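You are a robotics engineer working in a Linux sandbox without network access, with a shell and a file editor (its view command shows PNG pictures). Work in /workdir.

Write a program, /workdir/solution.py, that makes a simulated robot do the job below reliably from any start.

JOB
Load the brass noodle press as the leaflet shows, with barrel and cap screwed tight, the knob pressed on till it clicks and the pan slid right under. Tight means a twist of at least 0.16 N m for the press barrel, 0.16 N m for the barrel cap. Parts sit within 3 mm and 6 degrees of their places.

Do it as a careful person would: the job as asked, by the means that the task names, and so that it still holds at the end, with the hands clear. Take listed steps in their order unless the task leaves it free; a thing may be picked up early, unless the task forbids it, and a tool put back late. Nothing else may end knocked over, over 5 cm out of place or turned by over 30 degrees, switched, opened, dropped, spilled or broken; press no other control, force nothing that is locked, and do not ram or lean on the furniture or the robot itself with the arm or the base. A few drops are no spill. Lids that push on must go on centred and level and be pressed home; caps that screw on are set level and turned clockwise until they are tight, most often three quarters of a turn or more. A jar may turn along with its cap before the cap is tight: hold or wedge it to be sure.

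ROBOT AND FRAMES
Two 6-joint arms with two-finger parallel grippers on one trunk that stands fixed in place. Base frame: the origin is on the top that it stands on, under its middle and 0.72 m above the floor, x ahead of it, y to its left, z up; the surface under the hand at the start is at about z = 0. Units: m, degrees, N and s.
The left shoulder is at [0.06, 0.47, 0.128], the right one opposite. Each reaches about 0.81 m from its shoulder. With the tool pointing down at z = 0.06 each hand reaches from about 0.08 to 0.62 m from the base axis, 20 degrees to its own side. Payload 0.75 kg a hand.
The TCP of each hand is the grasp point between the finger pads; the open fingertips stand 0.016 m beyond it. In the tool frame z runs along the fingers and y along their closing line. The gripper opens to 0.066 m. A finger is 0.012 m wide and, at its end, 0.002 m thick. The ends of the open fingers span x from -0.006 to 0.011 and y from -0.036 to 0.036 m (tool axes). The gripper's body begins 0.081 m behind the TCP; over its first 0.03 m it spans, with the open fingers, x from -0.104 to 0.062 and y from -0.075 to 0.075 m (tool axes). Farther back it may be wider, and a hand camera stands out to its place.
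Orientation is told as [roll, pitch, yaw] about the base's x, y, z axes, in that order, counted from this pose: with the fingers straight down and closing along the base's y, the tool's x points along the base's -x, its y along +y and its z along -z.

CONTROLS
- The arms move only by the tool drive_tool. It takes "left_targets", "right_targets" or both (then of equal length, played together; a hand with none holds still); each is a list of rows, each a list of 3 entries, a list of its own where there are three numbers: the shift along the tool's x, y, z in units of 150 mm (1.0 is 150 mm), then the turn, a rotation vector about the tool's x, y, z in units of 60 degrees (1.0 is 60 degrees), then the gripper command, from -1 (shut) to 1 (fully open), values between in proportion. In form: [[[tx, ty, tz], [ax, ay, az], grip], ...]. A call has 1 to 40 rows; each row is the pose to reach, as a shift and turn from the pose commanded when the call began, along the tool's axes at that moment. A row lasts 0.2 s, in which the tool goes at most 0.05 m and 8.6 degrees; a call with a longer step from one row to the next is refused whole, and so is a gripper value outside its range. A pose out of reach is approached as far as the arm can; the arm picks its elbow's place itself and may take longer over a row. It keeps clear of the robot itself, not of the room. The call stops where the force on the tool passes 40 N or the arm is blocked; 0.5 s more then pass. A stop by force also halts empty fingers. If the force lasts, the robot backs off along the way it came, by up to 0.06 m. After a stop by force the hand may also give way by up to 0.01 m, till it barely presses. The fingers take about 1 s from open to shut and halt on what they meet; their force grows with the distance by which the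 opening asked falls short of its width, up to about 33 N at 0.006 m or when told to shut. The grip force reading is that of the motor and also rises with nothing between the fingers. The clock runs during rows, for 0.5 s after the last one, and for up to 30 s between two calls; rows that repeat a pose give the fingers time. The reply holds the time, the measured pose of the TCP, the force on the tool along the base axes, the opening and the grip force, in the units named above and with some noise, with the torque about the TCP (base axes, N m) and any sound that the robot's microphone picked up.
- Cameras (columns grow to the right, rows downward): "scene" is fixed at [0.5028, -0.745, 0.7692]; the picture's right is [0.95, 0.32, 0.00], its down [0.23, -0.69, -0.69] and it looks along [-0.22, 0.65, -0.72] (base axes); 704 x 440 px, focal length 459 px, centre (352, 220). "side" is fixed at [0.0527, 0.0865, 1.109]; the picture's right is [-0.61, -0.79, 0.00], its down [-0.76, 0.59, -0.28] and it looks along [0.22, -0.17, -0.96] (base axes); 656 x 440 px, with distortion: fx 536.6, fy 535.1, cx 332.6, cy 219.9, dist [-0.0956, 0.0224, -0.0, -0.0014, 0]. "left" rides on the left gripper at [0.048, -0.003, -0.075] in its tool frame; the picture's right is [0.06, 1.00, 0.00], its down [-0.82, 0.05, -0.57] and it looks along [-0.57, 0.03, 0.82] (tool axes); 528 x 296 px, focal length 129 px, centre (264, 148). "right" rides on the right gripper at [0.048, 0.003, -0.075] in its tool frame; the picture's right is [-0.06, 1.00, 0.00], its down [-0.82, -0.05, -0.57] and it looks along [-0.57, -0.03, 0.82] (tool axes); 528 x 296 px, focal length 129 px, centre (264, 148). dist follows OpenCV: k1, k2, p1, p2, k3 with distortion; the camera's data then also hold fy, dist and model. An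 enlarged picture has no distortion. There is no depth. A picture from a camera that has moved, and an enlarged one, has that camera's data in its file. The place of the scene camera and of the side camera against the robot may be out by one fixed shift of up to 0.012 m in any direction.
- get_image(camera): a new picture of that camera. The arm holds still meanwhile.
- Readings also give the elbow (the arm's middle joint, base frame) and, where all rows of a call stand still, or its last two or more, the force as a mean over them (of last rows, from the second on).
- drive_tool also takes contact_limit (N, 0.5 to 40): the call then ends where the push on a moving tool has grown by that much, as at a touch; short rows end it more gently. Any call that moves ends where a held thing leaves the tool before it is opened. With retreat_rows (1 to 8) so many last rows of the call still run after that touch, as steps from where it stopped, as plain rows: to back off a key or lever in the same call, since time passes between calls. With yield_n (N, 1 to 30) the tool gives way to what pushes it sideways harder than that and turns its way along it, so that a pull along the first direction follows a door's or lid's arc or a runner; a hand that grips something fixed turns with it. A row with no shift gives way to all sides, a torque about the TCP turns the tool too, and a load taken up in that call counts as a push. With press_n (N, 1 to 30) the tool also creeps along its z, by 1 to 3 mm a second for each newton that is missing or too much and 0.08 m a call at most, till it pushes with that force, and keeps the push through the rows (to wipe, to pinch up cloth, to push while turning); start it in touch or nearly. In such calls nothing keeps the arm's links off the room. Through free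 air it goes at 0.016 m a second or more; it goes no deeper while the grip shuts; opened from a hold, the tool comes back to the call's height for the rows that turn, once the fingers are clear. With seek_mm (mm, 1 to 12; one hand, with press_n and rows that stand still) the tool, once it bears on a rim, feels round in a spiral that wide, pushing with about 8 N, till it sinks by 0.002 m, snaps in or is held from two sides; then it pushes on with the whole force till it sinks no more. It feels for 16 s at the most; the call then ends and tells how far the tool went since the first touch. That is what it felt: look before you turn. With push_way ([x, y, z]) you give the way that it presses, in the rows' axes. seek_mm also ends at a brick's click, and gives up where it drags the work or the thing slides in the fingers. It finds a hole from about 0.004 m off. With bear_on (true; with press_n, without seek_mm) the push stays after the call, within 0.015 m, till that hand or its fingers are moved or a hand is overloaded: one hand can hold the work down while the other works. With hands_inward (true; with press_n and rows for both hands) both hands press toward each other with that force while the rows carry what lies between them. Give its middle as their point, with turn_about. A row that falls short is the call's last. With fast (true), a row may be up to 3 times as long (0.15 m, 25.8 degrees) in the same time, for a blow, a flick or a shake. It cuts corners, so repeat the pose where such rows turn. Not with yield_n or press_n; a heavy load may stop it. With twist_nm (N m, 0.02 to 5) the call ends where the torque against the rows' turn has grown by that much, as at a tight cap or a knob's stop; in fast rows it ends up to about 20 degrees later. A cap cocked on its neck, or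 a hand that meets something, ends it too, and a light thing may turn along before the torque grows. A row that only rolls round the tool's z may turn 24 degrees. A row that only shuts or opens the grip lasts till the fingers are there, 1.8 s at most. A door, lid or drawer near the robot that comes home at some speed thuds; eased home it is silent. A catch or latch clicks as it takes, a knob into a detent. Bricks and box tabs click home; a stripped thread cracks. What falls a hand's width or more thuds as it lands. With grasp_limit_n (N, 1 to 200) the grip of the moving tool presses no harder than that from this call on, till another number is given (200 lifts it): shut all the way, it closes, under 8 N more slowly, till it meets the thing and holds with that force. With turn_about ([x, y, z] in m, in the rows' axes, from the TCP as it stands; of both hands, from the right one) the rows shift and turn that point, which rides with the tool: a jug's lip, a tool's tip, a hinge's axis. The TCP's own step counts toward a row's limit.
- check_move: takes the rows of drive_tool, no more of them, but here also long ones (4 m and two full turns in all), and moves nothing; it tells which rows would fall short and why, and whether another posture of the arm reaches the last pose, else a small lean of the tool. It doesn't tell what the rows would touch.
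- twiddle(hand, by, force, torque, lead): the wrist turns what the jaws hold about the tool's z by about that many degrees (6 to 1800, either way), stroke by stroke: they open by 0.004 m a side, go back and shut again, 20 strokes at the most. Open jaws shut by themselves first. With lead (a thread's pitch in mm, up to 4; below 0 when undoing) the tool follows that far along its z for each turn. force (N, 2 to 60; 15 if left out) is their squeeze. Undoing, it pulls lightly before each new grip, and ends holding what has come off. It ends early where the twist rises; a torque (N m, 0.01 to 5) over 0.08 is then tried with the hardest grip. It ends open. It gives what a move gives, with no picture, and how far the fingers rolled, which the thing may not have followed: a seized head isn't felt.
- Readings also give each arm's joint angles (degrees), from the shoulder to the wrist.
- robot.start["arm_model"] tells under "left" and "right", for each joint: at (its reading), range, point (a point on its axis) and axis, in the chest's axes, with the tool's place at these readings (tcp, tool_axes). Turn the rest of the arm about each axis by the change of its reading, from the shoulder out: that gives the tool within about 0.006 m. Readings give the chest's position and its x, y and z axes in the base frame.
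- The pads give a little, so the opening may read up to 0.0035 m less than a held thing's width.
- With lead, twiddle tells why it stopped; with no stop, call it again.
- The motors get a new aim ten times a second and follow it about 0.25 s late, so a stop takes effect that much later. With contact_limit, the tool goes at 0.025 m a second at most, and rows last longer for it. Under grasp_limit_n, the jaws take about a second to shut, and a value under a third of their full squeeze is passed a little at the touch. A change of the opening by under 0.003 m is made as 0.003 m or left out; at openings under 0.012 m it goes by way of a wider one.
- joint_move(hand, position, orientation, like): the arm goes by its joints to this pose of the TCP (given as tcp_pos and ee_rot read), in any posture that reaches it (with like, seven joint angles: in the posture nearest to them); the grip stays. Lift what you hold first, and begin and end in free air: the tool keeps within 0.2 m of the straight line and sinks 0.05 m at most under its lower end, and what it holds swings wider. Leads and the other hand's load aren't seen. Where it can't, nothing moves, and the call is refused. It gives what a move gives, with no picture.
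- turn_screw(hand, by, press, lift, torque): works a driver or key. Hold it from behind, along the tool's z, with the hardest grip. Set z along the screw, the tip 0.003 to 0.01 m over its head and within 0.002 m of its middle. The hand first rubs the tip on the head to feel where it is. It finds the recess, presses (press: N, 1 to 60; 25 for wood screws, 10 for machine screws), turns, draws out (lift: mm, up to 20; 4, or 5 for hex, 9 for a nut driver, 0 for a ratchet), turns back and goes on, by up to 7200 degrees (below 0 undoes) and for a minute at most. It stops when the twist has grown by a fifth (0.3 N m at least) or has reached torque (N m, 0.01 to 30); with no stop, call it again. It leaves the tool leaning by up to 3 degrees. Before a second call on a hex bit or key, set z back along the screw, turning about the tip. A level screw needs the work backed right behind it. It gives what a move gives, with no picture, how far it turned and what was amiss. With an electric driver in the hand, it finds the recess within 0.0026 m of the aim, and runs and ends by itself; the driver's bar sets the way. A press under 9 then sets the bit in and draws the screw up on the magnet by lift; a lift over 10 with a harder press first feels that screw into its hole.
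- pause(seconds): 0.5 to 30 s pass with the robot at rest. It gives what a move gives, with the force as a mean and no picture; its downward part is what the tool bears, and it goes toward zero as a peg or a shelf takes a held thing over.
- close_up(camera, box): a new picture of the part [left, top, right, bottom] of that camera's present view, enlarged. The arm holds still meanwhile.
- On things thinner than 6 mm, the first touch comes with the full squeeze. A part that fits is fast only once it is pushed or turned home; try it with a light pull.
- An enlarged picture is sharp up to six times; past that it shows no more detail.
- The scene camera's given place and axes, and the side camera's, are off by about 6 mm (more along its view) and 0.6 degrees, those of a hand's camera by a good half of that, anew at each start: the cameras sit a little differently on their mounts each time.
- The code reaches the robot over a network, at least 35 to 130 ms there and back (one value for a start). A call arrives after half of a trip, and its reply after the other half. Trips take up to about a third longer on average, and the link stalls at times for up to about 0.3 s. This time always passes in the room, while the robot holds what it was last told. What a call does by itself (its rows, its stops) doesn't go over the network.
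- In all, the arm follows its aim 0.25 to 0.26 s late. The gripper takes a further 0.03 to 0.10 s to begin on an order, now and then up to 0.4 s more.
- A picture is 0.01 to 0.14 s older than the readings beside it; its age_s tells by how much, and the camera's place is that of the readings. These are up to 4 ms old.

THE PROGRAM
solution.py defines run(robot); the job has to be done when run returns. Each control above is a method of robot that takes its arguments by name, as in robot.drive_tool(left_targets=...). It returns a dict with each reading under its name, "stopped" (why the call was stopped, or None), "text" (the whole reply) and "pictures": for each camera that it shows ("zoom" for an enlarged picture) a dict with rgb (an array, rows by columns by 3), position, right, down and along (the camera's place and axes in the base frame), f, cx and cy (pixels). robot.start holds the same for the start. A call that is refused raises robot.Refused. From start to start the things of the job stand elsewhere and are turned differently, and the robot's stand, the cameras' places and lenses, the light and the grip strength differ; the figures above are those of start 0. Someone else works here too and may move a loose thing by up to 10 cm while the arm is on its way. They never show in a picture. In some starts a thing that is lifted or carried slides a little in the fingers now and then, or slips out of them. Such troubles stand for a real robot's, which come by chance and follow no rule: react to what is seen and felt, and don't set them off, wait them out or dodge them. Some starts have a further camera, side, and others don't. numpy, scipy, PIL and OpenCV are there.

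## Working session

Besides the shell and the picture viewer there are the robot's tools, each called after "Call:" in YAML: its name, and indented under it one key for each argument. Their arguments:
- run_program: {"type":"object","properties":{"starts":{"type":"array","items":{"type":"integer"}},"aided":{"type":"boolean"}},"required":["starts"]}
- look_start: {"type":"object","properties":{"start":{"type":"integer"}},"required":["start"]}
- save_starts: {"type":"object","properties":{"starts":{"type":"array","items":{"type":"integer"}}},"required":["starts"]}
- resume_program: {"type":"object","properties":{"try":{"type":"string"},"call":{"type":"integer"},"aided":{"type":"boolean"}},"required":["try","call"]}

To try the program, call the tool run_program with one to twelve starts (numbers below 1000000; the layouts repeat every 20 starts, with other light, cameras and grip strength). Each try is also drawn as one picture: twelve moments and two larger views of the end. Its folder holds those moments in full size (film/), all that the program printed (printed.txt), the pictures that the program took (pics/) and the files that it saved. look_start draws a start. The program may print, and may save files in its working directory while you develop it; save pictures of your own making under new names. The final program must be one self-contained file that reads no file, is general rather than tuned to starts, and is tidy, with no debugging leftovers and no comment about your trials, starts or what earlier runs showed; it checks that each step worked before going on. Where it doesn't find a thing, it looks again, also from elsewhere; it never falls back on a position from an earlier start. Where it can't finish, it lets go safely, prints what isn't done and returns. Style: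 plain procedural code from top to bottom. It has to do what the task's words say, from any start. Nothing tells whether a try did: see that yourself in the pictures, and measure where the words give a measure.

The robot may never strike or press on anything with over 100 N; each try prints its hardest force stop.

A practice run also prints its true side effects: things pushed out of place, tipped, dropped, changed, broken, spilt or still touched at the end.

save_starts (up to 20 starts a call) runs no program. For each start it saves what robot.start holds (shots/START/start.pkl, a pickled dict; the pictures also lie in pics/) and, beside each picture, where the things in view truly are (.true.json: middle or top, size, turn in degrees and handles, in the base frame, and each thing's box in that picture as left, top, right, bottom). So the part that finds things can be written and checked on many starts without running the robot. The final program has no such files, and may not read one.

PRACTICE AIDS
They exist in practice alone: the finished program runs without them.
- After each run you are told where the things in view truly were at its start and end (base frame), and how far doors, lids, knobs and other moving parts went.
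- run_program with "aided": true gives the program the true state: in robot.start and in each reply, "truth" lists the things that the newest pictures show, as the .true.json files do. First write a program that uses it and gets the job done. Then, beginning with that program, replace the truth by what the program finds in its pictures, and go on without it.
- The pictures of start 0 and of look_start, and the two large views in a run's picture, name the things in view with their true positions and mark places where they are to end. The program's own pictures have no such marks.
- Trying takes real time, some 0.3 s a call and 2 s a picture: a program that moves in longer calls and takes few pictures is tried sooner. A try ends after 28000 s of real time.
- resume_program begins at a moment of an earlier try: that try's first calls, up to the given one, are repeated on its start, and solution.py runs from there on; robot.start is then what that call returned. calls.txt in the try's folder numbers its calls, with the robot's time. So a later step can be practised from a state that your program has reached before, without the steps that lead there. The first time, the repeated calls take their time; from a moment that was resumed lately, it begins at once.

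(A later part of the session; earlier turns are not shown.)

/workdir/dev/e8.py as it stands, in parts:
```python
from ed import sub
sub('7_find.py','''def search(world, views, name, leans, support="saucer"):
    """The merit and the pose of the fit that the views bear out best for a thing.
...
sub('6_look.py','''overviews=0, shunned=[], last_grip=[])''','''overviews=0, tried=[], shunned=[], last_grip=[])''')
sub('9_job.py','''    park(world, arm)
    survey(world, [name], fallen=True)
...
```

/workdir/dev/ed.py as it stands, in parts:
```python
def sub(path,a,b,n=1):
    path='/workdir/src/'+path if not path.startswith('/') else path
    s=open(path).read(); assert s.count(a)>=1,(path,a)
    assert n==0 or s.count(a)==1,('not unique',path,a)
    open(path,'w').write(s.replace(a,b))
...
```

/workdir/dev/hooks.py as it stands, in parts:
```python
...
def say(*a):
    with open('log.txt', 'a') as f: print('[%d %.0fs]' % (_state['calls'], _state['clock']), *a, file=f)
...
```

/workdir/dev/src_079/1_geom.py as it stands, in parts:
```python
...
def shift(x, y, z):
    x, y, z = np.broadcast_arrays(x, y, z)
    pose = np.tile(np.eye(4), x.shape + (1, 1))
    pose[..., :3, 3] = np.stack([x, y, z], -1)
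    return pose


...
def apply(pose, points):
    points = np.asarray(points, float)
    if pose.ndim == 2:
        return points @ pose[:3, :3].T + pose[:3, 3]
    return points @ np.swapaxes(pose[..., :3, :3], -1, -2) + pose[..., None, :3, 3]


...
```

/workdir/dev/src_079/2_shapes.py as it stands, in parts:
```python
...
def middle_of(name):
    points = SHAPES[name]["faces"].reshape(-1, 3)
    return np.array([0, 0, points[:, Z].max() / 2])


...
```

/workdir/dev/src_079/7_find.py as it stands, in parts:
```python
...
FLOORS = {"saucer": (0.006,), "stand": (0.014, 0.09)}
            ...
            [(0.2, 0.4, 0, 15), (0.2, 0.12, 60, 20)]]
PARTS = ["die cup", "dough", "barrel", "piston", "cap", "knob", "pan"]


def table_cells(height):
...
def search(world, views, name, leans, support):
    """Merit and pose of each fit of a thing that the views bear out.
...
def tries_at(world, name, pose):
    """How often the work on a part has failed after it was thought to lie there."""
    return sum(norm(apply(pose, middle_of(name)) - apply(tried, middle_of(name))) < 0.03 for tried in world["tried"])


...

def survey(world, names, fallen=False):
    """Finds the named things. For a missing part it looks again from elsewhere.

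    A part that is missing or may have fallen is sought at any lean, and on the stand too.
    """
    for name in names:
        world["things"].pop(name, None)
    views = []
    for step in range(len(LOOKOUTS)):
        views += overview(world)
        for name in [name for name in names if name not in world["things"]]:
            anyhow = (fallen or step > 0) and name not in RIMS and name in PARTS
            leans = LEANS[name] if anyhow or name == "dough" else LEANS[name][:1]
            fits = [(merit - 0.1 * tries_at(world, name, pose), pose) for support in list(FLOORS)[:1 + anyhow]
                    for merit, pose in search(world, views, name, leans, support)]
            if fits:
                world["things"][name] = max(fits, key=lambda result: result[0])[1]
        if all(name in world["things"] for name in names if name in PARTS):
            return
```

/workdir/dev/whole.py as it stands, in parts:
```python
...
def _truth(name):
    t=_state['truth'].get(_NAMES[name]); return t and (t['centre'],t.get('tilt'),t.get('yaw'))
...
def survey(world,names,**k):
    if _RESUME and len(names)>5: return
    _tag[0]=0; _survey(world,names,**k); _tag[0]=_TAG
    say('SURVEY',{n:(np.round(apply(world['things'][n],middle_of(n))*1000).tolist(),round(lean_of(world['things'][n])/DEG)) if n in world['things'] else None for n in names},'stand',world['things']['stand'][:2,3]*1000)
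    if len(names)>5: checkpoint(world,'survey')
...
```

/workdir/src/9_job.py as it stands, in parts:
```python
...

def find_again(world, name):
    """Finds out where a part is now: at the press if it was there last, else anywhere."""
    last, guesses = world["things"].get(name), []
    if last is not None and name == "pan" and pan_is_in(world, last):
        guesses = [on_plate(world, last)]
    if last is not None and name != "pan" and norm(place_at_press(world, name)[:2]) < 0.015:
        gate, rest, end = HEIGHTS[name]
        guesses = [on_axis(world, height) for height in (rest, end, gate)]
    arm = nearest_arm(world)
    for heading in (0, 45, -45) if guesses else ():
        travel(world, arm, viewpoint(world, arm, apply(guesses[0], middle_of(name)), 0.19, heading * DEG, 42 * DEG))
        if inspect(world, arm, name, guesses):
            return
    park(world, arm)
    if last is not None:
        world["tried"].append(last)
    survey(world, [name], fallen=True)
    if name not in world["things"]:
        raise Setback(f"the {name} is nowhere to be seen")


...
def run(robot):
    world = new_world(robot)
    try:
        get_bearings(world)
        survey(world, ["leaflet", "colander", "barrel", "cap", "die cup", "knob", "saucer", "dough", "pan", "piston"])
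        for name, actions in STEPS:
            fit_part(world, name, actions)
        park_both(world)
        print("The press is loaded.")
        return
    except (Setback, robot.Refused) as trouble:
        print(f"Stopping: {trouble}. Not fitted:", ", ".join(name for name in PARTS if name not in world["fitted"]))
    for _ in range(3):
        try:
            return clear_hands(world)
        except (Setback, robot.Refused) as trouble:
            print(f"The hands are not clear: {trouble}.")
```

Call:
run_program:
  starts: [420,404,405,407,409,411,402,413]
  aided: true

```text
start 420: the program ran to its end; ended at 720 s after 549 calls; force stops 0; side effects: none; picture: runs/085_start420/film.png
truly, at the start (base frame, m): die cup middle [0.118, -0.005, 0.009], turned 62.0 degrees; pandan dough middle [0.218, 0.289, 0.023], turned 11.0 degrees; piston middle [0.164, -0.271, 0.044], turned 170.0 degrees; catch pan middle [0.469, -0.33, 0.02], turned 157.0 degrees; press barrel middle [0.478, 0.2, 0.026], turned 30.0 degrees; barrel cap middle [0.316, -0.121, 0.009], turned -36.0 degrees; push knob middle [0.478, -0.156, 0.016], turned -50.0 degrees; flat dough saucer middle [0.29, 0.35, 0.003], turned -90.0 degrees; leaflet middle [0.681, 0.077, 0.133], turned -86.0 degrees
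truly, at the end (base frame, m): die cup middle [0.38, 0.05, 0.099], turned 117.0 degrees; pandan dough middle [0.38, 0.051, 0.116], turned 11.0 degrees; piston middle [0.38, 0.05, 0.182], turned -122.0 degrees; catch pan middle [0.469, -0.33, 0.02], turned 157.0 degrees; press barrel middle [0.38, 0.05, 0.13], turned 57.0 degrees; barrel cap middle [0.316, -0.121, 0.009], turned -36.0 degrees; push knob middle [0.478, -0.156, 0.016], turned -50.0 degrees; flat dough saucer middle [0.29, 0.35, 0.003], turned -90.0 degrees
Setback: the fingers do not get round the piston.
The press is loaded.

start 404: the program ran to its end; ended at 575 s after 481 calls; force stops 0; side effects: none; picture: runs/085_start404/film.png
truly, at the start (base frame, m): die cup middle [0.128, 0.111, 0.009], turned -25.0 degrees; pandan dough middle [0.195, 0.1, 0.023], turned 5.0 degrees; piston middle [0.514, -0.098, 0.044], turned 40.0 degrees; catch pan middle [0.251, -0.366, 0.02], turned -145.0 degrees; press barrel middle [0.386, 0.138, 0.026], turned -136.0 degrees; barrel cap middle [0.199, -0.111, 0.009], turned 91.0 degrees; push knob middle [0.265, -0.158, 0.016], turned 174.0 degrees; flat dough saucer middle [0.29, 0.25, 0.003], turned -90.0 degrees; leaflet middle [0.686, -0.034, 0.133], turned -92.0 degrees
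truly, at the end (base frame, m): die cup middle [0.38, -0.05, 0.099], turned -41.0 degrees; pandan dough middle [0.38, -0.049, 0.116], turned -18.0 degrees; piston middle [0.381, -0.05, 0.182], turned 29.0 degrees; catch pan middle [0.251, -0.366, 0.02], turned -145.0 degrees; press barrel middle [0.38, -0.05, 0.13], turned 125.0 degrees; barrel cap middle [0.199, -0.111, 0.009], turned 91.0 degrees; push knob middle [0.265, -0.158, 0.016], turned 174.0 degrees; flat dough saucer middle [0.29, 0.25, 0.003], turned -90.0 degrees
The press is loaded.

start 405: the program ran to its end; ended at 541 s after 472 calls; force stops 0; side effects: none; picture: runs/085_start405/film.png
truly, at the start (base frame, m): die cup middle [0.144, 0.06, 0.009], turned 175.0 degrees; pandan dough middle [0.186, 0.117, 0.023], turned -20.0 degrees; piston middle [0.43, -0.194, 0.044], turned 68.0 degrees; catch pan middle [0.392, -0.352, 0.02], turned 32.0 degrees; press barrel middle [0.411, 0.233, 0.026], turned -74.0 degrees; barrel cap middle [0.321, -0.197, 0.009], turned 7.0 degrees; push knob middle [0.081, -0.124, 0.016], turned -8.0 degrees; flat dough saucer middle [0.24, 0.3, 0.003], turned -90.0 degrees; leaflet middle [0.6, 0.001, 0.133], turned -88.0 degrees
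truly, at the end (base frame, m): die cup middle [0.33, 0.0, 0.099], turned 158.0 degrees; pandan dough middle [0.33, 0.0, 0.116], turned -15.0 degrees; piston middle [0.331, 0.0, 0.182], turned -8.0 degrees; catch pan middle [0.422, -0.342, 0.02], turned 2.0 degrees; press barrel middle [0.33, 0.0, 0.13], turned 39.0 degrees; barrel cap middle [0.321, -0.197, 0.009], turned 7.0 degrees; push knob middle [0.081, -0.124, 0.016], turned -8.0 degrees; flat dough saucer middle [0.24, 0.3, 0.003], turned -90.0 degrees
The press is loaded.

start 407: the program ran to its end; ended at 863 s after 699 calls; force stops 0; side effects: none; picture: runs/085_start407/film.png
truly, at the start (base frame, m): die cup middle [0.148, -0.151, 0.009], turned -125.0 degrees; pandan dough middle [0.24, 0.078, 0.023], turned 64.0 degrees; piston middle [0.175, -0.064, 0.044], turned -32.0 degrees; catch pan middle [0.447, -0.434, 0.02], turned -23.0 degrees; press barrel middle [0.408, 0.14, 0.026], turned 132.0 degrees; barrel cap middle [0.258, -0.203, 0.009], turned -67.0 degrees; push knob middle [0.27, -0.327, 0.016], turned -129.0 degrees; leaflet middle [0.615, -0.054, 0.133], turned -94.0 degrees; flat dough saucer middle [0.24, 0.25, 0.003], turned -90.0 degrees
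truly, at the end (base frame, m): die cup middle [0.33, -0.05, 0.099], turned -139.0 degrees; pandan dough middle [0.33, -0.051, 0.116], turned 64.0 degrees; piston middle [0.33, -0.051, 0.182], turned 0.0 degrees; catch pan middle [0.447, -0.434, 0.02], turned -23.0 degrees; press barrel middle [0.33, -0.05, 0.13], turned 74.0 degrees; barrel cap middle [0.258, -0.203, 0.009], turned -67.0 degrees; push knob middle [0.27, -0.327, 0.016], turned -129.0 degrees; flat dough saucer middle [0.24, 0.25, 0.003], turned -90.0 degrees
Setback: the fingers do not get round the piston.
Setback: the piston does not seem to sit in its place.
The press is loaded.

start 409: the program ran to its end; ended at 557 s after 468 calls; force stops 0; side effects: none; picture: runs/085_start409/film.png
truly, at the start (base frame, m): die cup middle [0.124, -0.11, 0.009], turned 120.0 degrees; pandan dough middle [0.383, 0.336, 0.029], turned 82.0 degrees; piston middle [0.04, -0.147, 0.044], turned 20.0 degrees; catch pan middle [0.307, -0.44, 0.02], turned 91.0 degrees; press barrel middle [0.257, 0.136, 0.026], turned -174.0 degrees; barrel cap middle [0.307, -0.218, 0.009], turned -93.0 degrees; push knob middle [0.186, -0.365, 0.016], turned 63.0 degrees; flat dough saucer middle [0.362, 0.305, 0.003], turned -86.0 degrees; colander middle [0.62, 0.39, 0.063], turned -82.0 degrees; leaflet middle [0.533, -0.095, 0.133], turned -85.0 degrees
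truly, at the end (base frame, m): die cup middle [0.33, -0.05, 0.099], turned 102.0 degrees; pandan dough middle [0.33, -0.049, 0.116], turned 47.0 degrees; piston middle [0.33, -0.05, 0.182], turned 130.0 degrees; catch pan middle [0.307, -0.44, 0.02], turned 91.0 degrees; press barrel middle [0.33, -0.05, 0.13], turned 90.0 degrees; barrel cap middle [0.307, -0.218, 0.009], turned -93.0 degrees; push knob middle [0.186, -0.365, 0.016], turned 63.0 degrees; flat dough saucer middle [0.362, 0.305, 0.003], turned -86.0 degrees
The press is loaded.

start 411: the program ran to its end; ended at 760 s after 590 calls; force stops 0; side effects: none; picture: runs/085_start411/film.png
truly, at the start (base frame, m): die cup middle [0.263, 0.108, 0.009], turned 34.0 degrees; pandan dough middle [0.413, 0.262, 0.023], turned 166.0 degrees; piston middle [0.349, -0.257, 0.044], turned 146.0 degrees; catch pan middle [0.321, -0.377, 0.02], turned -96.0 degrees; press barrel middle [0.465, -0.008, 0.026], turned 35.0 degrees; barrel cap middle [0.219, -0.166, 0.009], turned 133.0 degrees; push knob middle [0.07, -0.186, 0.016], turned 109.0 degrees; flat dough saucer middle [0.24, 0.25, 0.003], turned -90.0 degrees; leaflet middle [0.633, -0.035, 0.133], turned -90.0 degrees
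truly, at the end (base frame, m): die cup middle [0.331, -0.05, 0.099], turned 34.0 degrees; pandan dough middle [0.33, -0.05, 0.116], turned 140.0 degrees; piston middle [0.33, -0.051, 0.182], turned -91.0 degrees; catch pan middle [0.321, -0.377, 0.02], turned -96.0 degrees; press barrel middle [0.33, -0.05, 0.13], turned 146.0 degrees; barrel cap middle [0.219, -0.166, 0.009], turned 133.0 degrees; push knob middle [0.07, -0.186, 0.016], turned 109.0 degrees; flat dough saucer middle [0.24, 0.25, 0.003], turned -90.0 degrees
Setback: the left hand has no grip for the piston.
The press is loaded.

start 402: the program ran to its end; ended at 788 s after 449 calls; force stops 0; side effects: none; picture: runs/085_start402/film.png
truly, at the start (base frame, m): die cup middle [0.16, 0.015, 0.009], turned -82.0 degrees; pandan dough middle [0.336, 0.281, 0.023], turned 105.0 degrees; piston middle [0.132, -0.195, 0.044], turned 1.0 degrees; catch pan middle [0.414, -0.344, 0.02], turned 8.0 degrees; press barrel middle [0.321, 0.177, 0.026], turned 78.0 degrees; barrel cap middle [0.217, -0.149, 0.009], turned -159.0 degrees; push knob middle [0.334, -0.193, 0.016], turned 24.0 degrees; leaflet middle [0.565, 0.0, 0.133], turned -91.0 degrees; flat dough saucer middle [0.24, 0.3, 0.003], turned -90.0 degrees
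truly, at the end (base frame, m): die cup middle [0.29, 0.164, 0.009], turned 2.0 degrees; pandan dough middle [0.336, 0.281, 0.023], turned 105.0 degrees; piston middle [0.132, -0.195, 0.044], turned 1.0 degrees; catch pan middle [0.414, -0.344, 0.02], turned 8.0 degrees; press barrel middle [0.42, 0.174, 0.026], turned -166.0 degrees; barrel cap middle [0.217, -0.149, 0.009], turned -159.0 degrees; push knob middle [0.334, -0.193, 0.016], turned 24.0 degrees; flat dough saucer middle [0.24, 0.3, 0.003], turned -90.0 degrees
Setback: the die cup slipped out of the fingers.
Setback: the die cup slipped out of the fingers.
Setback: the die cup is not where it was.
Setback: the die cup is not where it was.
Setback: the die cup is not where it was.
Setback: the die cup is not where it was.
Setback: the die cup is not where it was.
Setback: the die cup is not where it was.
Setback: the die cup is not where it was.
Setback: the die cup is not where it was.
Stopping: the die cup could not be fitted. Not fitted: die cup, dough, barrel, piston, cap, knob, pan

start 413: the program ran to its end; ended at 616 s after 513 calls; force stops 0; side effects: none; picture: runs/085_start413/film.png
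truly, at the start (base frame, m): die cup middle [0.226, 0.021, 0.009], turned -134.0 degrees; pandan dough middle [0.185, 0.101, 0.023], turned 113.0 degrees; piston middle [0.487, 0.059, 0.044], turned -10.0 degrees; catch pan middle [0.518, -0.329, 0.02], turned -4.0 degrees; press barrel middle [0.416, 0.193, 0.026], turned 0.0 degrees; barrel cap middle [0.24, -0.081, 0.009], turned -173.0 degrees; push knob middle [0.272, -0.176, 0.016], turned -76.0 degrees; flat dough saucer middle [0.29, 0.25, 0.003], turned -90.0 degrees; leaflet middle [0.684, -0.037, 0.133], turned -89.0 degrees
truly, at the end (base frame, m): die cup middle [0.38, -0.05, 0.099], turned -164.0 degrees; pandan dough middle [0.38, -0.05, 0.116], turned 94.0 degrees; piston middle [0.381, -0.05, 0.182], turned -1.0 degrees; catch pan middle [0.518, -0.329, 0.02], turned -4.0 degrees; press barrel middle [0.38, -0.05, 0.13], turned 147.0 degrees; barrel cap middle [0.24, -0.081, 0.009], turned -173.0 degrees; push knob middle [0.272, -0.176, 0.016], turned -76.0 degrees; flat dough saucer middle [0.29, 0.25, 0.003], turned -90.0 degrees
Setback: the fingers do not get round the piston.
The press is loaded.
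```

```bash
cd /workdir; grep -vE "push|checkpoint" runs/085_start402/log.txt | sed -n '/===== die cup/,$p' | cut -c1-220 | head -120; ls runs/085_start402 | grep ov_ | awk 'NR%3==0' | head -60 | tr '\n' ' '
```

```text
[52 62s] ===== die cup cpu 43
[52 62s] PLAN die cup right 20 7.499999999999999 None 1.1s
[54 97s]  fit die cup 0.58 n98 moved [-0.84 -0.01 -1.02] [-0.1  -0.02  1.16] sd [0.12 0.22 0.67 0.42 0.42 4.55]
[54 97s]  fit die cup 0.57 n98 moved [ 0.08 -1.51 -0.89] [-0.08  0.01  3.11] sd [0.12 0.23 0.7  0.42 0.42 4.38]
[54 97s]  fit die cup 0.58 n98 moved [ 0.07  0.26 -0.74] [-0.07  0.03  5.17] sd [0.12 0.22 0.67 0.42 0.42 4.5 ]
[54 97s] ENDS die cup lean 0 ['0.32', '0.03'] 
[56 99s]  fit die cup 0.70 n99 moved [-0.59 -0.89  1.05] [-0.52  0.06  1.45] sd [0.07 0.13 0.25 0.3  0.36 2.5 ]
[59 101s]   creep [ 2.27 -3.62 15.43] -> [-0.36  0.97  0.37] rot [ 1.04  0.65 -1.34] in 3 elbow 86
[60 101s]  fit die cup 0.69 n100 moved [-0.06 -0.24  0.55] [-0.37 -0.05 -0.12] sd [0.06 0.11 0.21 0.28 0.34 2.28]
[64 104s]   creep [-0.28  1.11 12.88] -> [-0.55 -2.02 -0.61] rot [ 0.46  0.35 -1.35] in 4 elbow 87
[65 104s]  fit die cup 0.70 n100 moved [-0.04 -0.02  0.16] [-0.07  0.2  -2.2 ] sd [0.06 0.1  0.18 0.23 0.33 2.11]
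[69 107s]   creep [-0.58 -2.02  7.22] -> [-0.65 -0.91  0.43] rot [0.53 0.06 0.87] in 4 elbow 87
[70 109s] GRASP die cup right opening 36.1 est [-170.89   14.73    8.57] truth ([0.159, 0.015, 0.009], 0, -82.0) tilt 7
[72 111s]  fit work 0.68 n83 moved [-0.11  0.21  0.16] [ 0.09  0.19 -0.03] sd [0.08 0.11 0.22 0.29 0.39 1.04]
[72 111s] ENDS die cup lean 1 ['0.47', '0.05'] 
[73 114s]   <drive_tool> stopped in row 7 (right hand): the held thing left the tool; the commanded pose is now the measured one STOPPED keys=[]
[73 114s]   RESYNC right [-6.5   5.17 -7.5  -0.71  2.02  4.14] [ 4.7 10.   2.3] at [263.53   3.93 146.35] ['put_in', 'fetch', 'carry', 'carry', 'travel', 'follow', 'drive', 'drive']
[73 114s] PRINT Setback: the die cup slipped out of the fingers.
[118 165s] SURVEY {'die cup': ([199.0, 8.0, 8.0], 0)} stand [326.71  -4.12]
[118 165s] PLAN die cup right 20 7.499999999999999 None 1.2s
[120 184s]  fit die cup 0.51 n98 moved [ 0.35 -0.4  -0.71] [ 0.07 -0.02  0.44] sd [0.23 0.17 0.74 0.43 0.43 4.89]
[120 184s]  fit die cup 0.51 n98 moved [ 0.35 -0.4  -0.71] [ 0.07 -0.02  0.44] sd [0.23 0.17 0.74 0.43 0.43 4.89]
[120 184s]  fit die cup 0.60 n99 moved [-0.06  0.04 -0.65] [0.04 0.01 0.26] sd [0.23 0.17 0.71 0.44 0.43 4.93]
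[120 184s] ENDS die cup lean 0 ['0.05', '0.31'] FLIP
[121 189s] PLAN die cup left 1 -135.0 (array([0.07, 0.2 , 0.02]), np.float64(90.0)) 30.4s
[123 224s]  fit die cup 0.92 n149 moved [ 0.56  1.42 -0.69] [-0.21  0.13 -0.45] sd [0.52 0.31 0.61 0.4  0.39 4.56]
[123 224s]  fit die cup 0.92 n154 moved [ 1.39  0.41 -0.76] [-0.2   0.17  1.84] sd [0.49 0.29 0.56 0.39 0.38 4.58]
[123 224s] ENDS die cup lean 180 ['0.69', '0.03'] 
[125 226s]  fit die cup 0.92 n171 moved [-0.47 -0.57  0.78] [-0.17 -0.01  2.41] sd [0.16 0.07 0.15 0.27 0.25 2.29]
[131 231s]   creep [ 1.08  1.46 16.06] -> [ 0.33  0.5  -1.52] rot [-0.59  1.07 -2.53] in 6 elbow 80
[132 231s]  fit die cup 0.92 n180 moved [-0.14 -0.02  0.65] [0.07 0.53 1.08] sd [0.13 0.06 0.1  0.21 0.17 1.97]
[135 233s]   creep [ 0.47  0.53 10.97] -> [0.77 0.45 0.51] rot [-0.84  0.93 -3.46] in 3 elbow 80
[136 233s]  fit die cup 0.92 n177 moved [ 0.05 -0.14 -0.21] [ 0.12 -0.01  1.99] sd [0.12 0.05 0.07 0.17 0.14 2.05]
[140 236s]   creep [0.72 0.59 8.72] -> [-0.81  0.75 -0.94] rot [-1.11  1.52 -5.14] in 4 elbow 81
[141 238s] GRASP die cup left opening 37.1 est [-127.42   11.43    8.21] truth ([0.202, 0.011, 0.009], 180, -106.0) tilt 43
[143 239s]  fit work 0.77 n171 moved [0.48 0.49 0.58] [ 0.34 -0.72  0.01] sd [0.17 0.07 0.09 0.21 0.17 0.82]
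[143 239s] ENDS die cup lean 180 ['0.62', '0.00'] 
[144 246s]   <drive_tool> stopped in row 15 (left hand): the held thing left the tool; the commanded pose is now the measured one STOPPED keys=[]
[144 246s]   RESYNC left [-15.34  -1.3   12.86  -3.98  -0.1   97.73] [-0.9 -0.5 -0.2] at [131.13 135.75 106.82] ['fetch', 'put_down', 'carry', 'carry', 'travel', 'follow', 'drive', 'drive']
[144 246s] PRINT Setback: the die cup slipped out of the fingers.
[169 274s] SURVEY {'die cup': ([430.0, 193.0, 19.0], 90)} stand [326.71  -4.12]
[169 274s] PLAN die cup left 32 97.5 (array([0.08, 0.21, 0.02]), np.float64(90.0)) 28.4s
[171 307s]  fit die cup 0.41 n182 moved [-1.78  1.42  0.01] [ 0.01 -0.03 -2.03] sd [0.35 0.21 0.94 0.46 0.44 0.61]
[171 307s]  fit die cup 0.39 n182 moved [0.8  0.7  0.01] [ 0.01 -0.02 -2.33] sd [0.35 0.21 0.94 0.46 0.44 0.61]
[171 307s]  fit die cup 0.41 n182 moved [-0.03 -0.    0.06] [ 0.01 -0.03 -0.05] sd [0.35 0.21 0.94 0.46 0.44 0.61]
[171 307s] ENDS die cup lean 90 ['0.02', '0.00'] 
[173 309s]  fit die cup 0.28 n179 moved [-1.12  0.9  -0.14] [-0.01  0.    2.7 ] sd [0.46 0.18 0.73 0.46 0.42 0.46]
[173 309s]  fit die cup 0.27 n179 moved [ 0.05 -0.03 -0.09] [-0.01  0.    0.23] sd [0.46 0.18 0.73 0.46 0.42 0.45]
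[173 309s] PRINT Setback: the die cup is not where it was.
[198 339s] SURVEY {'die cup': ([404.0, 142.0, 19.0], 90)} stand [326.71  -4.12]
[198 339s] PLAN die cup left 9 -75.0 None 1.0s
[200 355s]  fit die cup 0.17 n110 moved [9.3  1.26 0.1 ] [0.01 0.07 0.15] sd [0.48 0.29 0.95 0.46 0.37 1.02]
[200 355s]  fit die cup 0.18 n109 moved [ 0.07 -0.85  0.14] [ 0.01  0.1  -0.01] sd [0.48 0.29 0.96 0.46 0.38 1.04]
[200 355s]  fit die cup 0.18 n109 moved [-0.02  0.07  0.06] [0.01 0.06 0.15] sd [0.48 0.29 0.95 0.46 0.37 1.03]
[200 355s] PRINT Setback: the die cup is not where it was.
[245 410s] SURVEY {'die cup': ([422.0, 189.0, 9.0], 0)} stand [326.71  -4.12]
[245 410s] PLAN die cup left 20 7.499999999999999 None 0.9s
[247 433s]  fit die cup 0.22 n99 moved [ 4.31 -1.13  0.16] [-0.04 -0.03 -1.13] sd [0.28 0.26 0.86 0.43 0.44 6.17]
[247 433s]  fit die cup 0.22 n99 moved [ 1.57 -1.89  0.16] [-0.06 -0.04 -1.48] sd [0.29 0.26 0.86 0.43 0.44 6.08]
[247 433s]  fit die cup 0.21 n100 moved [-0.16  0.17  0.18] [-0.08 -0.03 -0.2 ] sd [0.29 0.26 0.86 0.43 0.44 6.18]
[247 433s] PRINT Setback: the die cup is not where it was.
[272 463s] SURVEY {'die cup': ([404.0, 143.0, 19.0], 90)} stand [326.71  -4.12]
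[272 463s] PLAN die cup left 29 75.0 None 0.7s
[274 477s]  fit die cup 0.23 n149 moved [ 0.1  -3.6   0.04] [ 0.    0.02 -4.87] sd [0.52 0.48 0.97 0.46 0.44 1.22]
[274 477s]  fit die cup 0.24 n149 moved [-1.93 -1.69  0.06] [ 0.01  0.03 -5.24] sd [0.52 0.47 0.96 0.46 0.44 1.21]
[274 477s]  fit die cup 0.21 n150 moved [ 0.22 -0.72  0.04] [ 0.    0.02 -2.56] sd [0.52 0.5  0.97 0.46 0.45 1.25]
[274 477s] PRINT Setback: the die cup is not where it was.
[296 500s]   RESYNC right [-0.08  1.33 -2.06  0.23  0.29 -0.2 ] [-1.5 -5.9 -4.4] at [ 197.7  -122.9   294.32] ['find_again', 'survey', 'survey', 'overview', 'travel', 'follow', 'drive', 'drive']
[299 504s]   RESYNC right [-2.5  -0.94  1.34  0.   -0.05 -2.27] [3.5 0.6 3.7] at [ 241.32 -472.26  303.8 ] ['fit_part', 'find_again', 'survey', 'survey', 'overview', 'park', 'travel', 'follow']
[320 532s] SURVEY {'die cup': ([422.0, 189.0, 9.0], 0)} stand [326.71  -4.12]
[320 532s] PLAN die cup left 20 7.499999999999999 None 0.9s
[322 558s]  fit die cup 0.18 n99 moved [-2.52 -0.07 -0.05] [-0.04  0.12  2.05] sd [0.25 0.25 0.88 0.43 0.43 6.21]
[322 558s]  fit die cup 0.18 n98 moved [-1.87 -0.16 -0.12] [-0.03 -0.03 -1.59] sd [0.34 0.26 0.9  0.43 0.44 6.22]
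[322 558s]  fit die cup 0.20 n98 moved [ 0.09 -0.32 -0.17] [-0.02 -0.03  1.02] sd [0.34 0.26 0.9  0.43 0.44 6.52]
[322 558s] PRINT Setback: the die cup is not where it was.
[344 586s]   RESYNC right [-0.22  1.63 -2.33  0.15  1.4  -0.18] [-3.7 -3.3 -2.2] at [ 378.64 -150.39  297.62] ['find_again', 'survey', 'survey', 'overview', 'travel', 'follow', 'drive', 'drive']
[361 612s]   RESYNC right [ 2.16 -1.76  1.26 -1.05 -0.29  2.05] [2.1 0.7 3.9] at [ 203.76 -399.98  301.07] ['fit_part', 'fit_part', 'find_again', 'survey', 'survey', 'overview', 'travel', 'follow']
[368 619s] SURVEY {'die cup': ([418.0, 203.0, 20.0], 90)} stand [326.71  -4.12]
[368 619s] PLAN die cup left 26 52.5 None 0.7s
[370 646s]  fit die cup 0.30 n162 moved [1.04 4.73 0.09] [-0.06  0.    0.81] sd [0.31 0.95 0.97 0.45 0.46 1.4 ]
[370 646s]  fit die cup 0.30 n165 moved [2.73 1.42 0.17] [-0.05  0.01 -1.22] sd [0.34 0.95 0.97 0.45 0.46 1.62]
[370 646s]  fit die cup 0.31 n161 moved [ 0.01 -0.04  0.07] [-0.06 -0.    0.43] sd [0.31 0.95 0.96 0.45 0.46 1.38]
[370 646s] PRINT Setback: the die cup is not where it was.
[395 673s] SURVEY {'die cup': ([420.0, 189.0, 9.0], 0)} stand [326.71  -4.12]
[395 673s] PLAN die cup left 20 7.499999999999999 None 0.8s
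[397 686s]  fit die cup 0.21 n98 moved [-4.64 12.84  0.02] [-0.02 -0.05  0.5 ] sd [0.24 0.36 0.88 0.43 0.44 6.3 ]
[397 686s]  fit die cup 0.24 n98 moved [1.37 0.97 0.  ] [-0.04  0.   -0.23] sd [0.28 0.37 0.86 0.43 0.44 6.33]
[397 686s]  fit die cup 0.23 n98 moved [-0.16 -0.05  0.06] [-0.03 -0.01  0.37] sd [0.28 0.37 0.86 0.43 0.44 6.39]
[397 686s] PRINT Setback: the die cup is not where it was.
[442 743s] SURVEY {'die cup': ([424.0, 188.0, 9.0], 0)} stand [326.71  -4.12]
[442 743s] PLAN die cup left 20 7.499999999999999 None 0.8s
[444 777s]  fit die cup 0.23 n98 moved [-7.12  4.93  0.05] [-0.01  0.05 -0.18] sd [0.32 0.21 0.89 0.44 0.44 6.35]
[444 777s]  fit die cup 0.20 n99 moved [-0.83  0.68 -0.1 ] [-0.02 -0.04  0.42] sd [0.42 0.21 0.92 0.43 0.44 5.55]
[444 777s]  fit die cup 0.23 n98 moved [-0.18  0.03  0.02] [-0.01  0.03  1.06] sd [0.32 0.21 0.9  0.44 0.44 6.2 ]
[444 777s] PRINT Setback: the die cup is not where it was.
[444 777s] PRINT Stopping: the die cup could not be fitted. Not fitted: die cup, dough, barrel, piston, cap, knob, pan
[449 788s] END cpu 333
ov_003_52_piston_26.jpg ov_006_52_piston_31.jpg ov_009_54_die_cup_56.jpg ov_012_60_die_cup_69.jpg ov_015_118_die_cup_11.jpg ov_018_120_die_cup_51.jpg ov_021_123_die_cup_92.jpg ov_024_132_die_cup_92.jpg ov_027_169_die_cup_24.jpg ov_030_169_die_cup_28.jpg ov_033_169_die_cup_42.jpg ov_036_169_die_cup_39.jpg ov_039_169_die_cup_31.jpg ov_042_171_die_cup_40.jpg ov_045_173_die_cup_27.jpg ov_048_198_die_cup_34.jpg ov_051_198_die_cup_36.jpg ov_054_198_die_cup_27.jpg ov_057_198_die_cup_15.jpg ov_060_198_die_cup_15.jpg ov_063_198_die_cup_27.jpg ov_066_198_die_cup_00.jpg ov_069_200_die_cup_17.jpg ov_072_245_die_cup_27.jpg ov_075_245_die_cup_32.jpg ov_078_245_die_cup_17.jpg ov_081_245_die_cup_20.jpg ov_084_245_die_cup_33.jpg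 ov_087_245_die_cup_18.jpg ov_090_245_die_cup_14.jpg ov_093_247_die_cup_21.jpg ov_096_272_die_cup_37.jpg ov_099_272_die_cup_35.jpg ov_102_272_die_cup_25.jpg ov_105_272_die_cup_40.jpg ov_108_272_die_cup_09.jpg ov_111_272_die_cup_16.jpg ov_114_272_die_cup_36.jpg ov_117_274_die_cup_20.jpg ov_120_320_die_cup_24.jpg ov_123_320_die_cup_29.jpg ov_126_320_die_cup_16.jpg ov_129_320_die_cup_33.jpg ov_132_320_die_cup_24.jpg ov_135_320_die_cup_19.jpg ov_138_320_die_cup_27.jpg ov_141_322_die_cup_20.jpg ov_144_368_die_cup_14.jpg ov_147_368_die_cup_13.jpg ov_150_368_die_cup_16.jpg ov_153_368_die_cup_14.jpg ov_156_368_die_cup_12.jpg ov_159_368_die_cup_21.jpg ov_162_368_die_cup_44.jpg ov_165_370_die_cup_30.jpg ov_168_395_die_cup_24.jpg ov_171_395_die_cup_48.jpg ov_174_395_die_cup_31.jpg ov_177_395_die_cup_37.jpg ov_180_395_die_cup_22.jpg 
```

View /workdir/runs/085_start402/film.png

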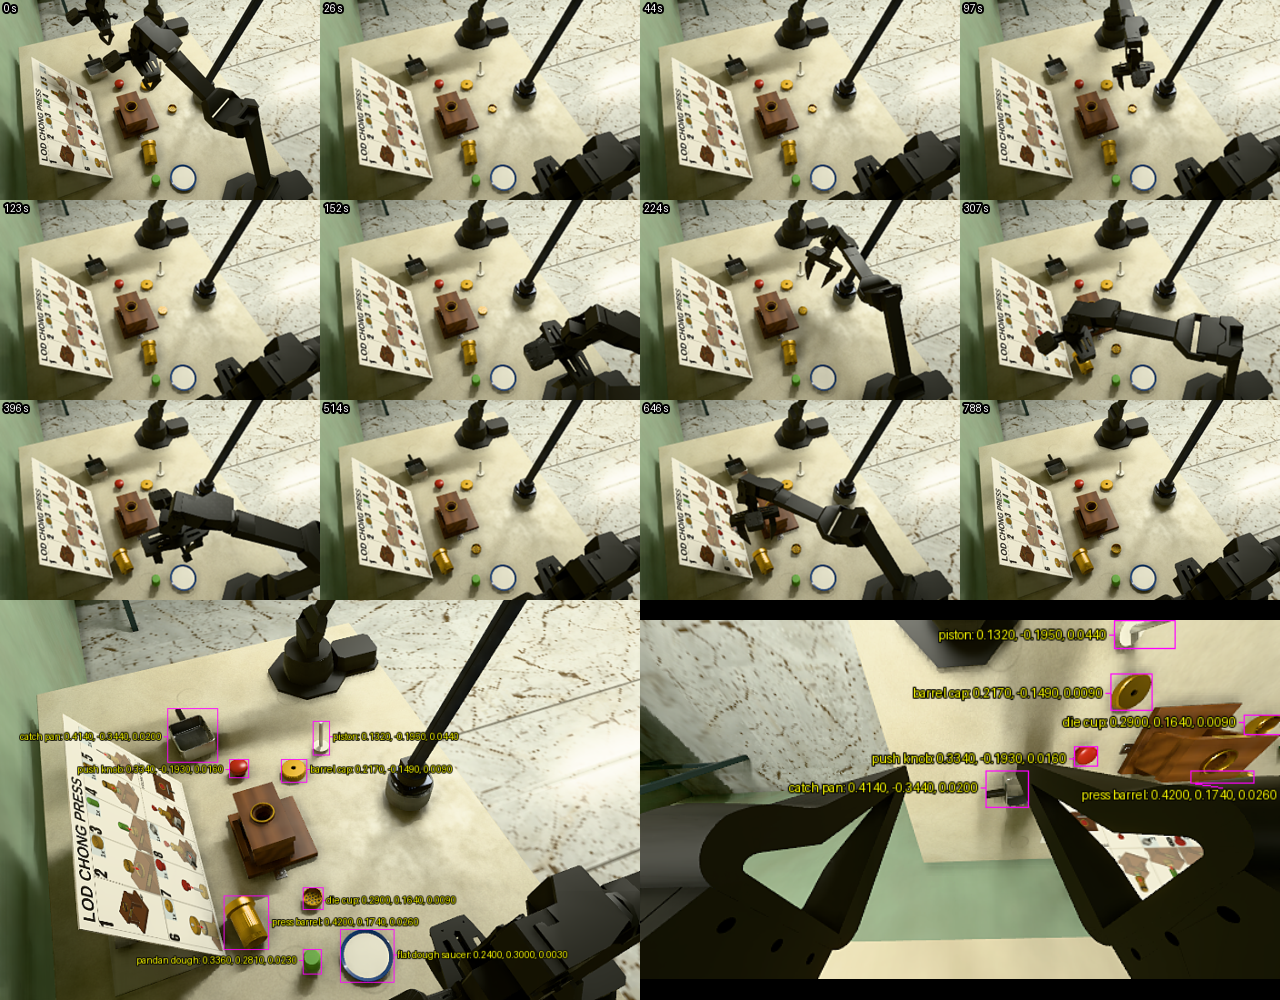

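```bash
cd /workdir/dev; python3 - <<'EOF'
from ed import *
sub('7_find.py','def survey(world, names, fallen=False):','def survey(world, names, fallen=None):')
sub('7_find.py','    A part that is missing or may have fallen is sought at any lean, and on the stand too.','    A part that is missing, or is named as fallen, is sought at any lean, and on the stand too.')
sub('7_find.py','anyhow = (fallen or step > 0) and','anyhow = (name == fallen or step > 0) and')
sub('7_find.py','''            fits = [(merit - 0.1 * tries_at(world, name, pose), pose) for support in list(FLOORS)[:1 + anyhow]
                    for merit, pose in search(world, views, name, leans, support)]
''','''            fits = [(merit - 0.1 * tries_at(world, name, pose) * (name == fallen), pose)
                    for support in list(FLOORS)[:1 + anyhow]
                    for merit, pose in search(world, views, name, leans, support)]
''')
sub('7_find.py','''PARTS = ["die cup", "dough", "barrel", "piston", "cap", "knob", "pan"]
''','''PARTS = ["die cup", "dough", "barrel", "piston", "cap", "knob", "pan"]
SEARCH_ORDER = ["leaflet", "colander", "barrel", "cap", "die cup", "knob", "saucer", "dough", "pan", "piston"]
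''')
sub('9_job.py','''def find_again(world, name):
    """Finds out where a part is now: at the press if it was there last, else anywhere."""''','''def find_again(world, name, with_others):
    """Finds out where a part is now: at the press if it was there last, else anywhere.

    With others it also seeks the other loose parts anew, as one that has moved may be taken for this one.
    """''')
sub('9_job.py','''    survey(world, [name], fallen=True)
''','''    loose = [other for other in SEARCH_ORDER if other in PARTS and other not in world["fitted"]]
    survey(world, loose if with_others else [name], fallen=name)
''')
sub('9_job.py','find_again(world, name)\n                for','find_again(world, name, with_others=attempt % 3 == 2)\n                for')
sub('9_job.py','survey(world, ["leaflet", "colander", "barrel", "cap", "die cup", "knob", "saucer", "dough", "pan", "piston"])','survey(world, SEARCH_ORDER)')
EOF
cd /workdir; cat > dev/stale.py <<'EOF'

# practice only: the barrel is believed to lie where the die cup is
_fp=fit_part
def fit_part(world,name,actions):
    if name=='die cup':
        T=world['things']; T['barrel']=shift(*(T['die cup'][:3,3]-apply(T['barrel'],middle_of('barrel')))[:2],0)@T['barrel']; del T['die cup']
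        say('TRUTH',{n:_truth(n) for n in PARTS})
    _fp(world,name,actions)
STEPS=STEPS[:1]
EOF
./build.sh dev/dbg.py dev/whole.py dev/stale.py; awk 'length>120{print FILENAME": "FNR}' src/*.py
```

```text
(no output)
```

Call:
run_program:
  starts: [402,404,405,409,411,413]
  aided: true

```text
start 402: the program ran to its end; ended at 369 s after 235 calls; force stops 0; side effects: none; picture: runs/086_start402/film.png
truly, at the start (base frame, m): die cup middle [0.16, 0.015, 0.009], turned -82.0 degrees; pandan dough middle [0.336, 0.281, 0.023], turned 105.0 degrees; piston middle [0.132, -0.195, 0.044], turned 1.0 degrees; catch pan middle [0.414, -0.344, 0.02], turned 8.0 degrees; press barrel middle [0.321, 0.177, 0.026], turned 78.0 degrees; barrel cap middle [0.217, -0.149, 0.009], turned -159.0 degrees; push knob middle [0.334, -0.193, 0.016], turned 24.0 degrees; leaflet middle [0.565, 0.0, 0.133], turned -91.0 degrees; flat dough saucer middle [0.24, 0.3, 0.003], turned -90.0 degrees
truly, at the end (base frame, m): die cup middle [0.331, 0.0, 0.099], turned -66.0 degrees; pandan dough middle [0.336, 0.281, 0.023], turned 105.0 degrees; piston middle [0.132, -0.195, 0.044], turned 1.0 degrees; catch pan middle [0.414, -0.344, 0.02], turned 8.0 degrees; press barrel middle [0.321, 0.177, 0.026], turned 78.0 degrees; barrel cap middle [0.217, -0.149, 0.009], turned -159.0 degrees; push knob middle [0.334, -0.193, 0.016], turned 24.0 degrees; flat dough saucer middle [0.24, 0.3, 0.003], turned -90.0 degrees
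Setback: the die cup is not where it was.
Setback: the die cup is not where it was.
Setback: the die cup is not where it was.
The press is loaded.

start 404: the program ran to its end; ended at 278 s after 184 calls; force stops 0; side effects: none; picture: runs/086_start404/film.png
truly, at the start (base frame, m): die cup middle [0.128, 0.111, 0.009], turned -25.0 degrees; pandan dough middle [0.195, 0.1, 0.023], turned 5.0 degrees; piston middle [0.514, -0.098, 0.044], turned 40.0 degrees; catch pan middle [0.251, -0.366, 0.02], turned -145.0 degrees; press barrel middle [0.386, 0.138, 0.026], turned -136.0 degrees; barrel cap middle [0.199, -0.111, 0.009], turned 91.0 degrees; push knob middle [0.265, -0.158, 0.016], turned 174.0 degrees; flat dough saucer middle [0.29, 0.25, 0.003], turned -90.0 degrees; leaflet middle [0.686, -0.034, 0.133], turned -92.0 degrees
truly, at the end (base frame, m): die cup middle [0.38, -0.05, 0.099], turned -23.0 degrees; pandan dough middle [0.195, 0.1, 0.023], turned 5.0 degrees; piston middle [0.514, -0.098, 0.044], turned 40.0 degrees; catch pan middle [0.251, -0.366, 0.02], turned -145.0 degrees; press barrel middle [0.386, 0.138, 0.026], turned -136.0 degrees; barrel cap middle [0.199, -0.111, 0.009], turned 91.0 degrees; push knob middle [0.265, -0.158, 0.016], turned 174.0 degrees; flat dough saucer middle [0.29, 0.25, 0.003], turned -90.0 degrees
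Setback: the die cup is not where it was.
Setback: the die cup is not where it was.
The press is loaded.

start 405: the program ran to its end; ended at 277 s after 181 calls; force stops 0; side effects: none; picture: runs/086_start405/film.png
truly, at the start (base frame, m): die cup middle [0.144, 0.06, 0.009], turned 175.0 degrees; pandan dough middle [0.186, 0.117, 0.023], turned -20.0 degrees; piston middle [0.43, -0.194, 0.044], turned 68.0 degrees; catch pan middle [0.392, -0.352, 0.02], turned 32.0 degrees; press barrel middle [0.411, 0.233, 0.026], turned -74.0 degrees; barrel cap middle [0.321, -0.197, 0.009], turned 7.0 degrees; push knob middle [0.081, -0.124, 0.016], turned -8.0 degrees; flat dough saucer middle [0.24, 0.3, 0.003], turned -90.0 degrees; leaflet middle [0.6, 0.001, 0.133], turned -88.0 degrees
truly, at the end (base frame, m): die cup middle [0.33, 0.001, 0.099], turned 145.0 degrees; pandan dough middle [0.186, 0.117, 0.023], turned -20.0 degrees; piston middle [0.43, -0.194, 0.044], turned 68.0 degrees; catch pan middle [0.392, -0.352, 0.02], turned 32.0 degrees; press barrel middle [0.411, 0.233, 0.026], turned -74.0 degrees; barrel cap middle [0.321, -0.197, 0.009], turned 7.0 degrees; push knob middle [0.081, -0.124, 0.016], turned -8.0 degrees; flat dough saucer middle [0.24, 0.3, 0.003], turned -90.0 degrees
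Setback: the die cup is not where it was.
Setback: the die cup is not where it was.
The press is loaded.

start 409: the program ran to its end; ended at 313 s after 201 calls; force stops 0; side effects: none; picture: runs/086_start409/film.png
truly, at the start (base frame, m): die cup middle [0.124, -0.11, 0.009], turned 120.0 degrees; pandan dough middle [0.383, 0.336, 0.029], turned 82.0 degrees; piston middle [0.04, -0.147, 0.044], turned 20.0 degrees; catch pan middle [0.307, -0.44, 0.02], turned 91.0 degrees; press barrel middle [0.257, 0.136, 0.026], turned -174.0 degrees; barrel cap middle [0.307, -0.218, 0.009], turned -93.0 degrees; push knob middle [0.186, -0.365, 0.016], turned 63.0 degrees; flat dough saucer middle [0.362, 0.305, 0.003], turned -86.0 degrees; colander middle [0.62, 0.39, 0.063], turned -82.0 degrees; leaflet middle [0.533, -0.095, 0.133], turned -85.0 degrees
truly, at the end (base frame, m): die cup middle [0.33, -0.05, 0.099], turned 110.0 degrees; pandan dough middle [0.383, 0.336, 0.029], turned 82.0 degrees; piston middle [0.04, -0.147, 0.044], turned 20.0 degrees; catch pan middle [0.307, -0.44, 0.02], turned 91.0 degrees; press barrel middle [0.257, 0.136, 0.026], turned -174.0 degrees; barrel cap middle [0.307, -0.218, 0.009], turned -93.0 degrees; push knob middle [0.186, -0.365, 0.016], turned 63.0 degrees; flat dough saucer middle [0.362, 0.305, 0.003], turned -86.0 degrees
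Setback: the die cup is not where it was.
Setback: the die cup is not where it was.
The press is loaded.

start 411: the program ran to its end; ended at 419 s after 240 calls; force stops 0; side effects: none; picture: runs/086_start411/film.png
truly, at the start (base frame, m): die cup middle [0.263, 0.108, 0.009], turned 34.0 degrees; pandan dough middle [0.413, 0.262, 0.023], turned 166.0 degrees; piston middle [0.349, -0.257, 0.044], turned 146.0 degrees; catch pan middle [0.321, -0.377, 0.02], turned -96.0 degrees; press barrel middle [0.465, -0.008, 0.026], turned 35.0 degrees; barrel cap middle [0.219, -0.166, 0.009], turned 133.0 degrees; push knob middle [0.07, -0.186, 0.016], turned 109.0 degrees; flat dough saucer middle [0.24, 0.25, 0.003], turned -90.0 degrees; leaflet middle [0.633, -0.035, 0.133], turned -90.0 degrees
truly, at the end (base frame, m): die cup middle [0.33, -0.051, 0.099], turned 28.0 degrees; pandan dough middle [0.413, 0.262, 0.023], turned 166.0 degrees; piston middle [0.349, -0.257, 0.044], turned 146.0 degrees; catch pan middle [0.321, -0.377, 0.02], turned -96.0 degrees; press barrel middle [0.465, -0.008, 0.026], turned 35.0 degrees; barrel cap middle [0.219, -0.166, 0.009], turned 133.0 degrees; push knob middle [0.07, -0.186, 0.016], turned 109.0 degrees; flat dough saucer middle [0.24, 0.25, 0.003], turned -90.0 degrees
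Setback: the die cup is not where it was.
Setback: the die cup is not where it was.
The press is loaded.

start 413: the program ran to its end; ended at 312 s after 205 calls; force stops 0; side effects: none; picture: runs/086_start413/film.png
truly, at the start (base frame, m): die cup middle [0.226, 0.021, 0.009], turned -134.0 degrees; pandan dough middle [0.185, 0.101, 0.023], turned 113.0 degrees; piston middle [0.487, 0.059, 0.044], turned -10.0 degrees; catch pan middle [0.518, -0.329, 0.02], turned -4.0 degrees; press barrel middle [0.416, 0.193, 0.026], turned 0.0 degrees; barrel cap middle [0.24, -0.081, 0.009], turned -173.0 degrees; push knob middle [0.272, -0.176, 0.016], turned -76.0 degrees; flat dough saucer middle [0.29, 0.25, 0.003], turned -90.0 degrees; leaflet middle [0.684, -0.037, 0.133], turned -89.0 degrees
truly, at the end (base frame, m): die cup middle [0.38, -0.05, 0.099], turned -157.0 degrees; pandan dough middle [0.185, 0.101, 0.023], turned 113.0 degrees; piston middle [0.487, 0.059, 0.044], turned -10.0 degrees; catch pan middle [0.518, -0.329, 0.02], turned -4.0 degrees; press barrel middle [0.416, 0.193, 0.026], turned 0.0 degrees; barrel cap middle [0.24, -0.081, 0.009], turned -173.0 degrees; push knob middle [0.272, -0.176, 0.016], turned -76.0 degrees; flat dough saucer middle [0.29, 0.25, 0.003], turned -90.0 degrees
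Setback: the die cup is not where it was.
Setback: the die cup is not where it was.
The press is loaded.
```

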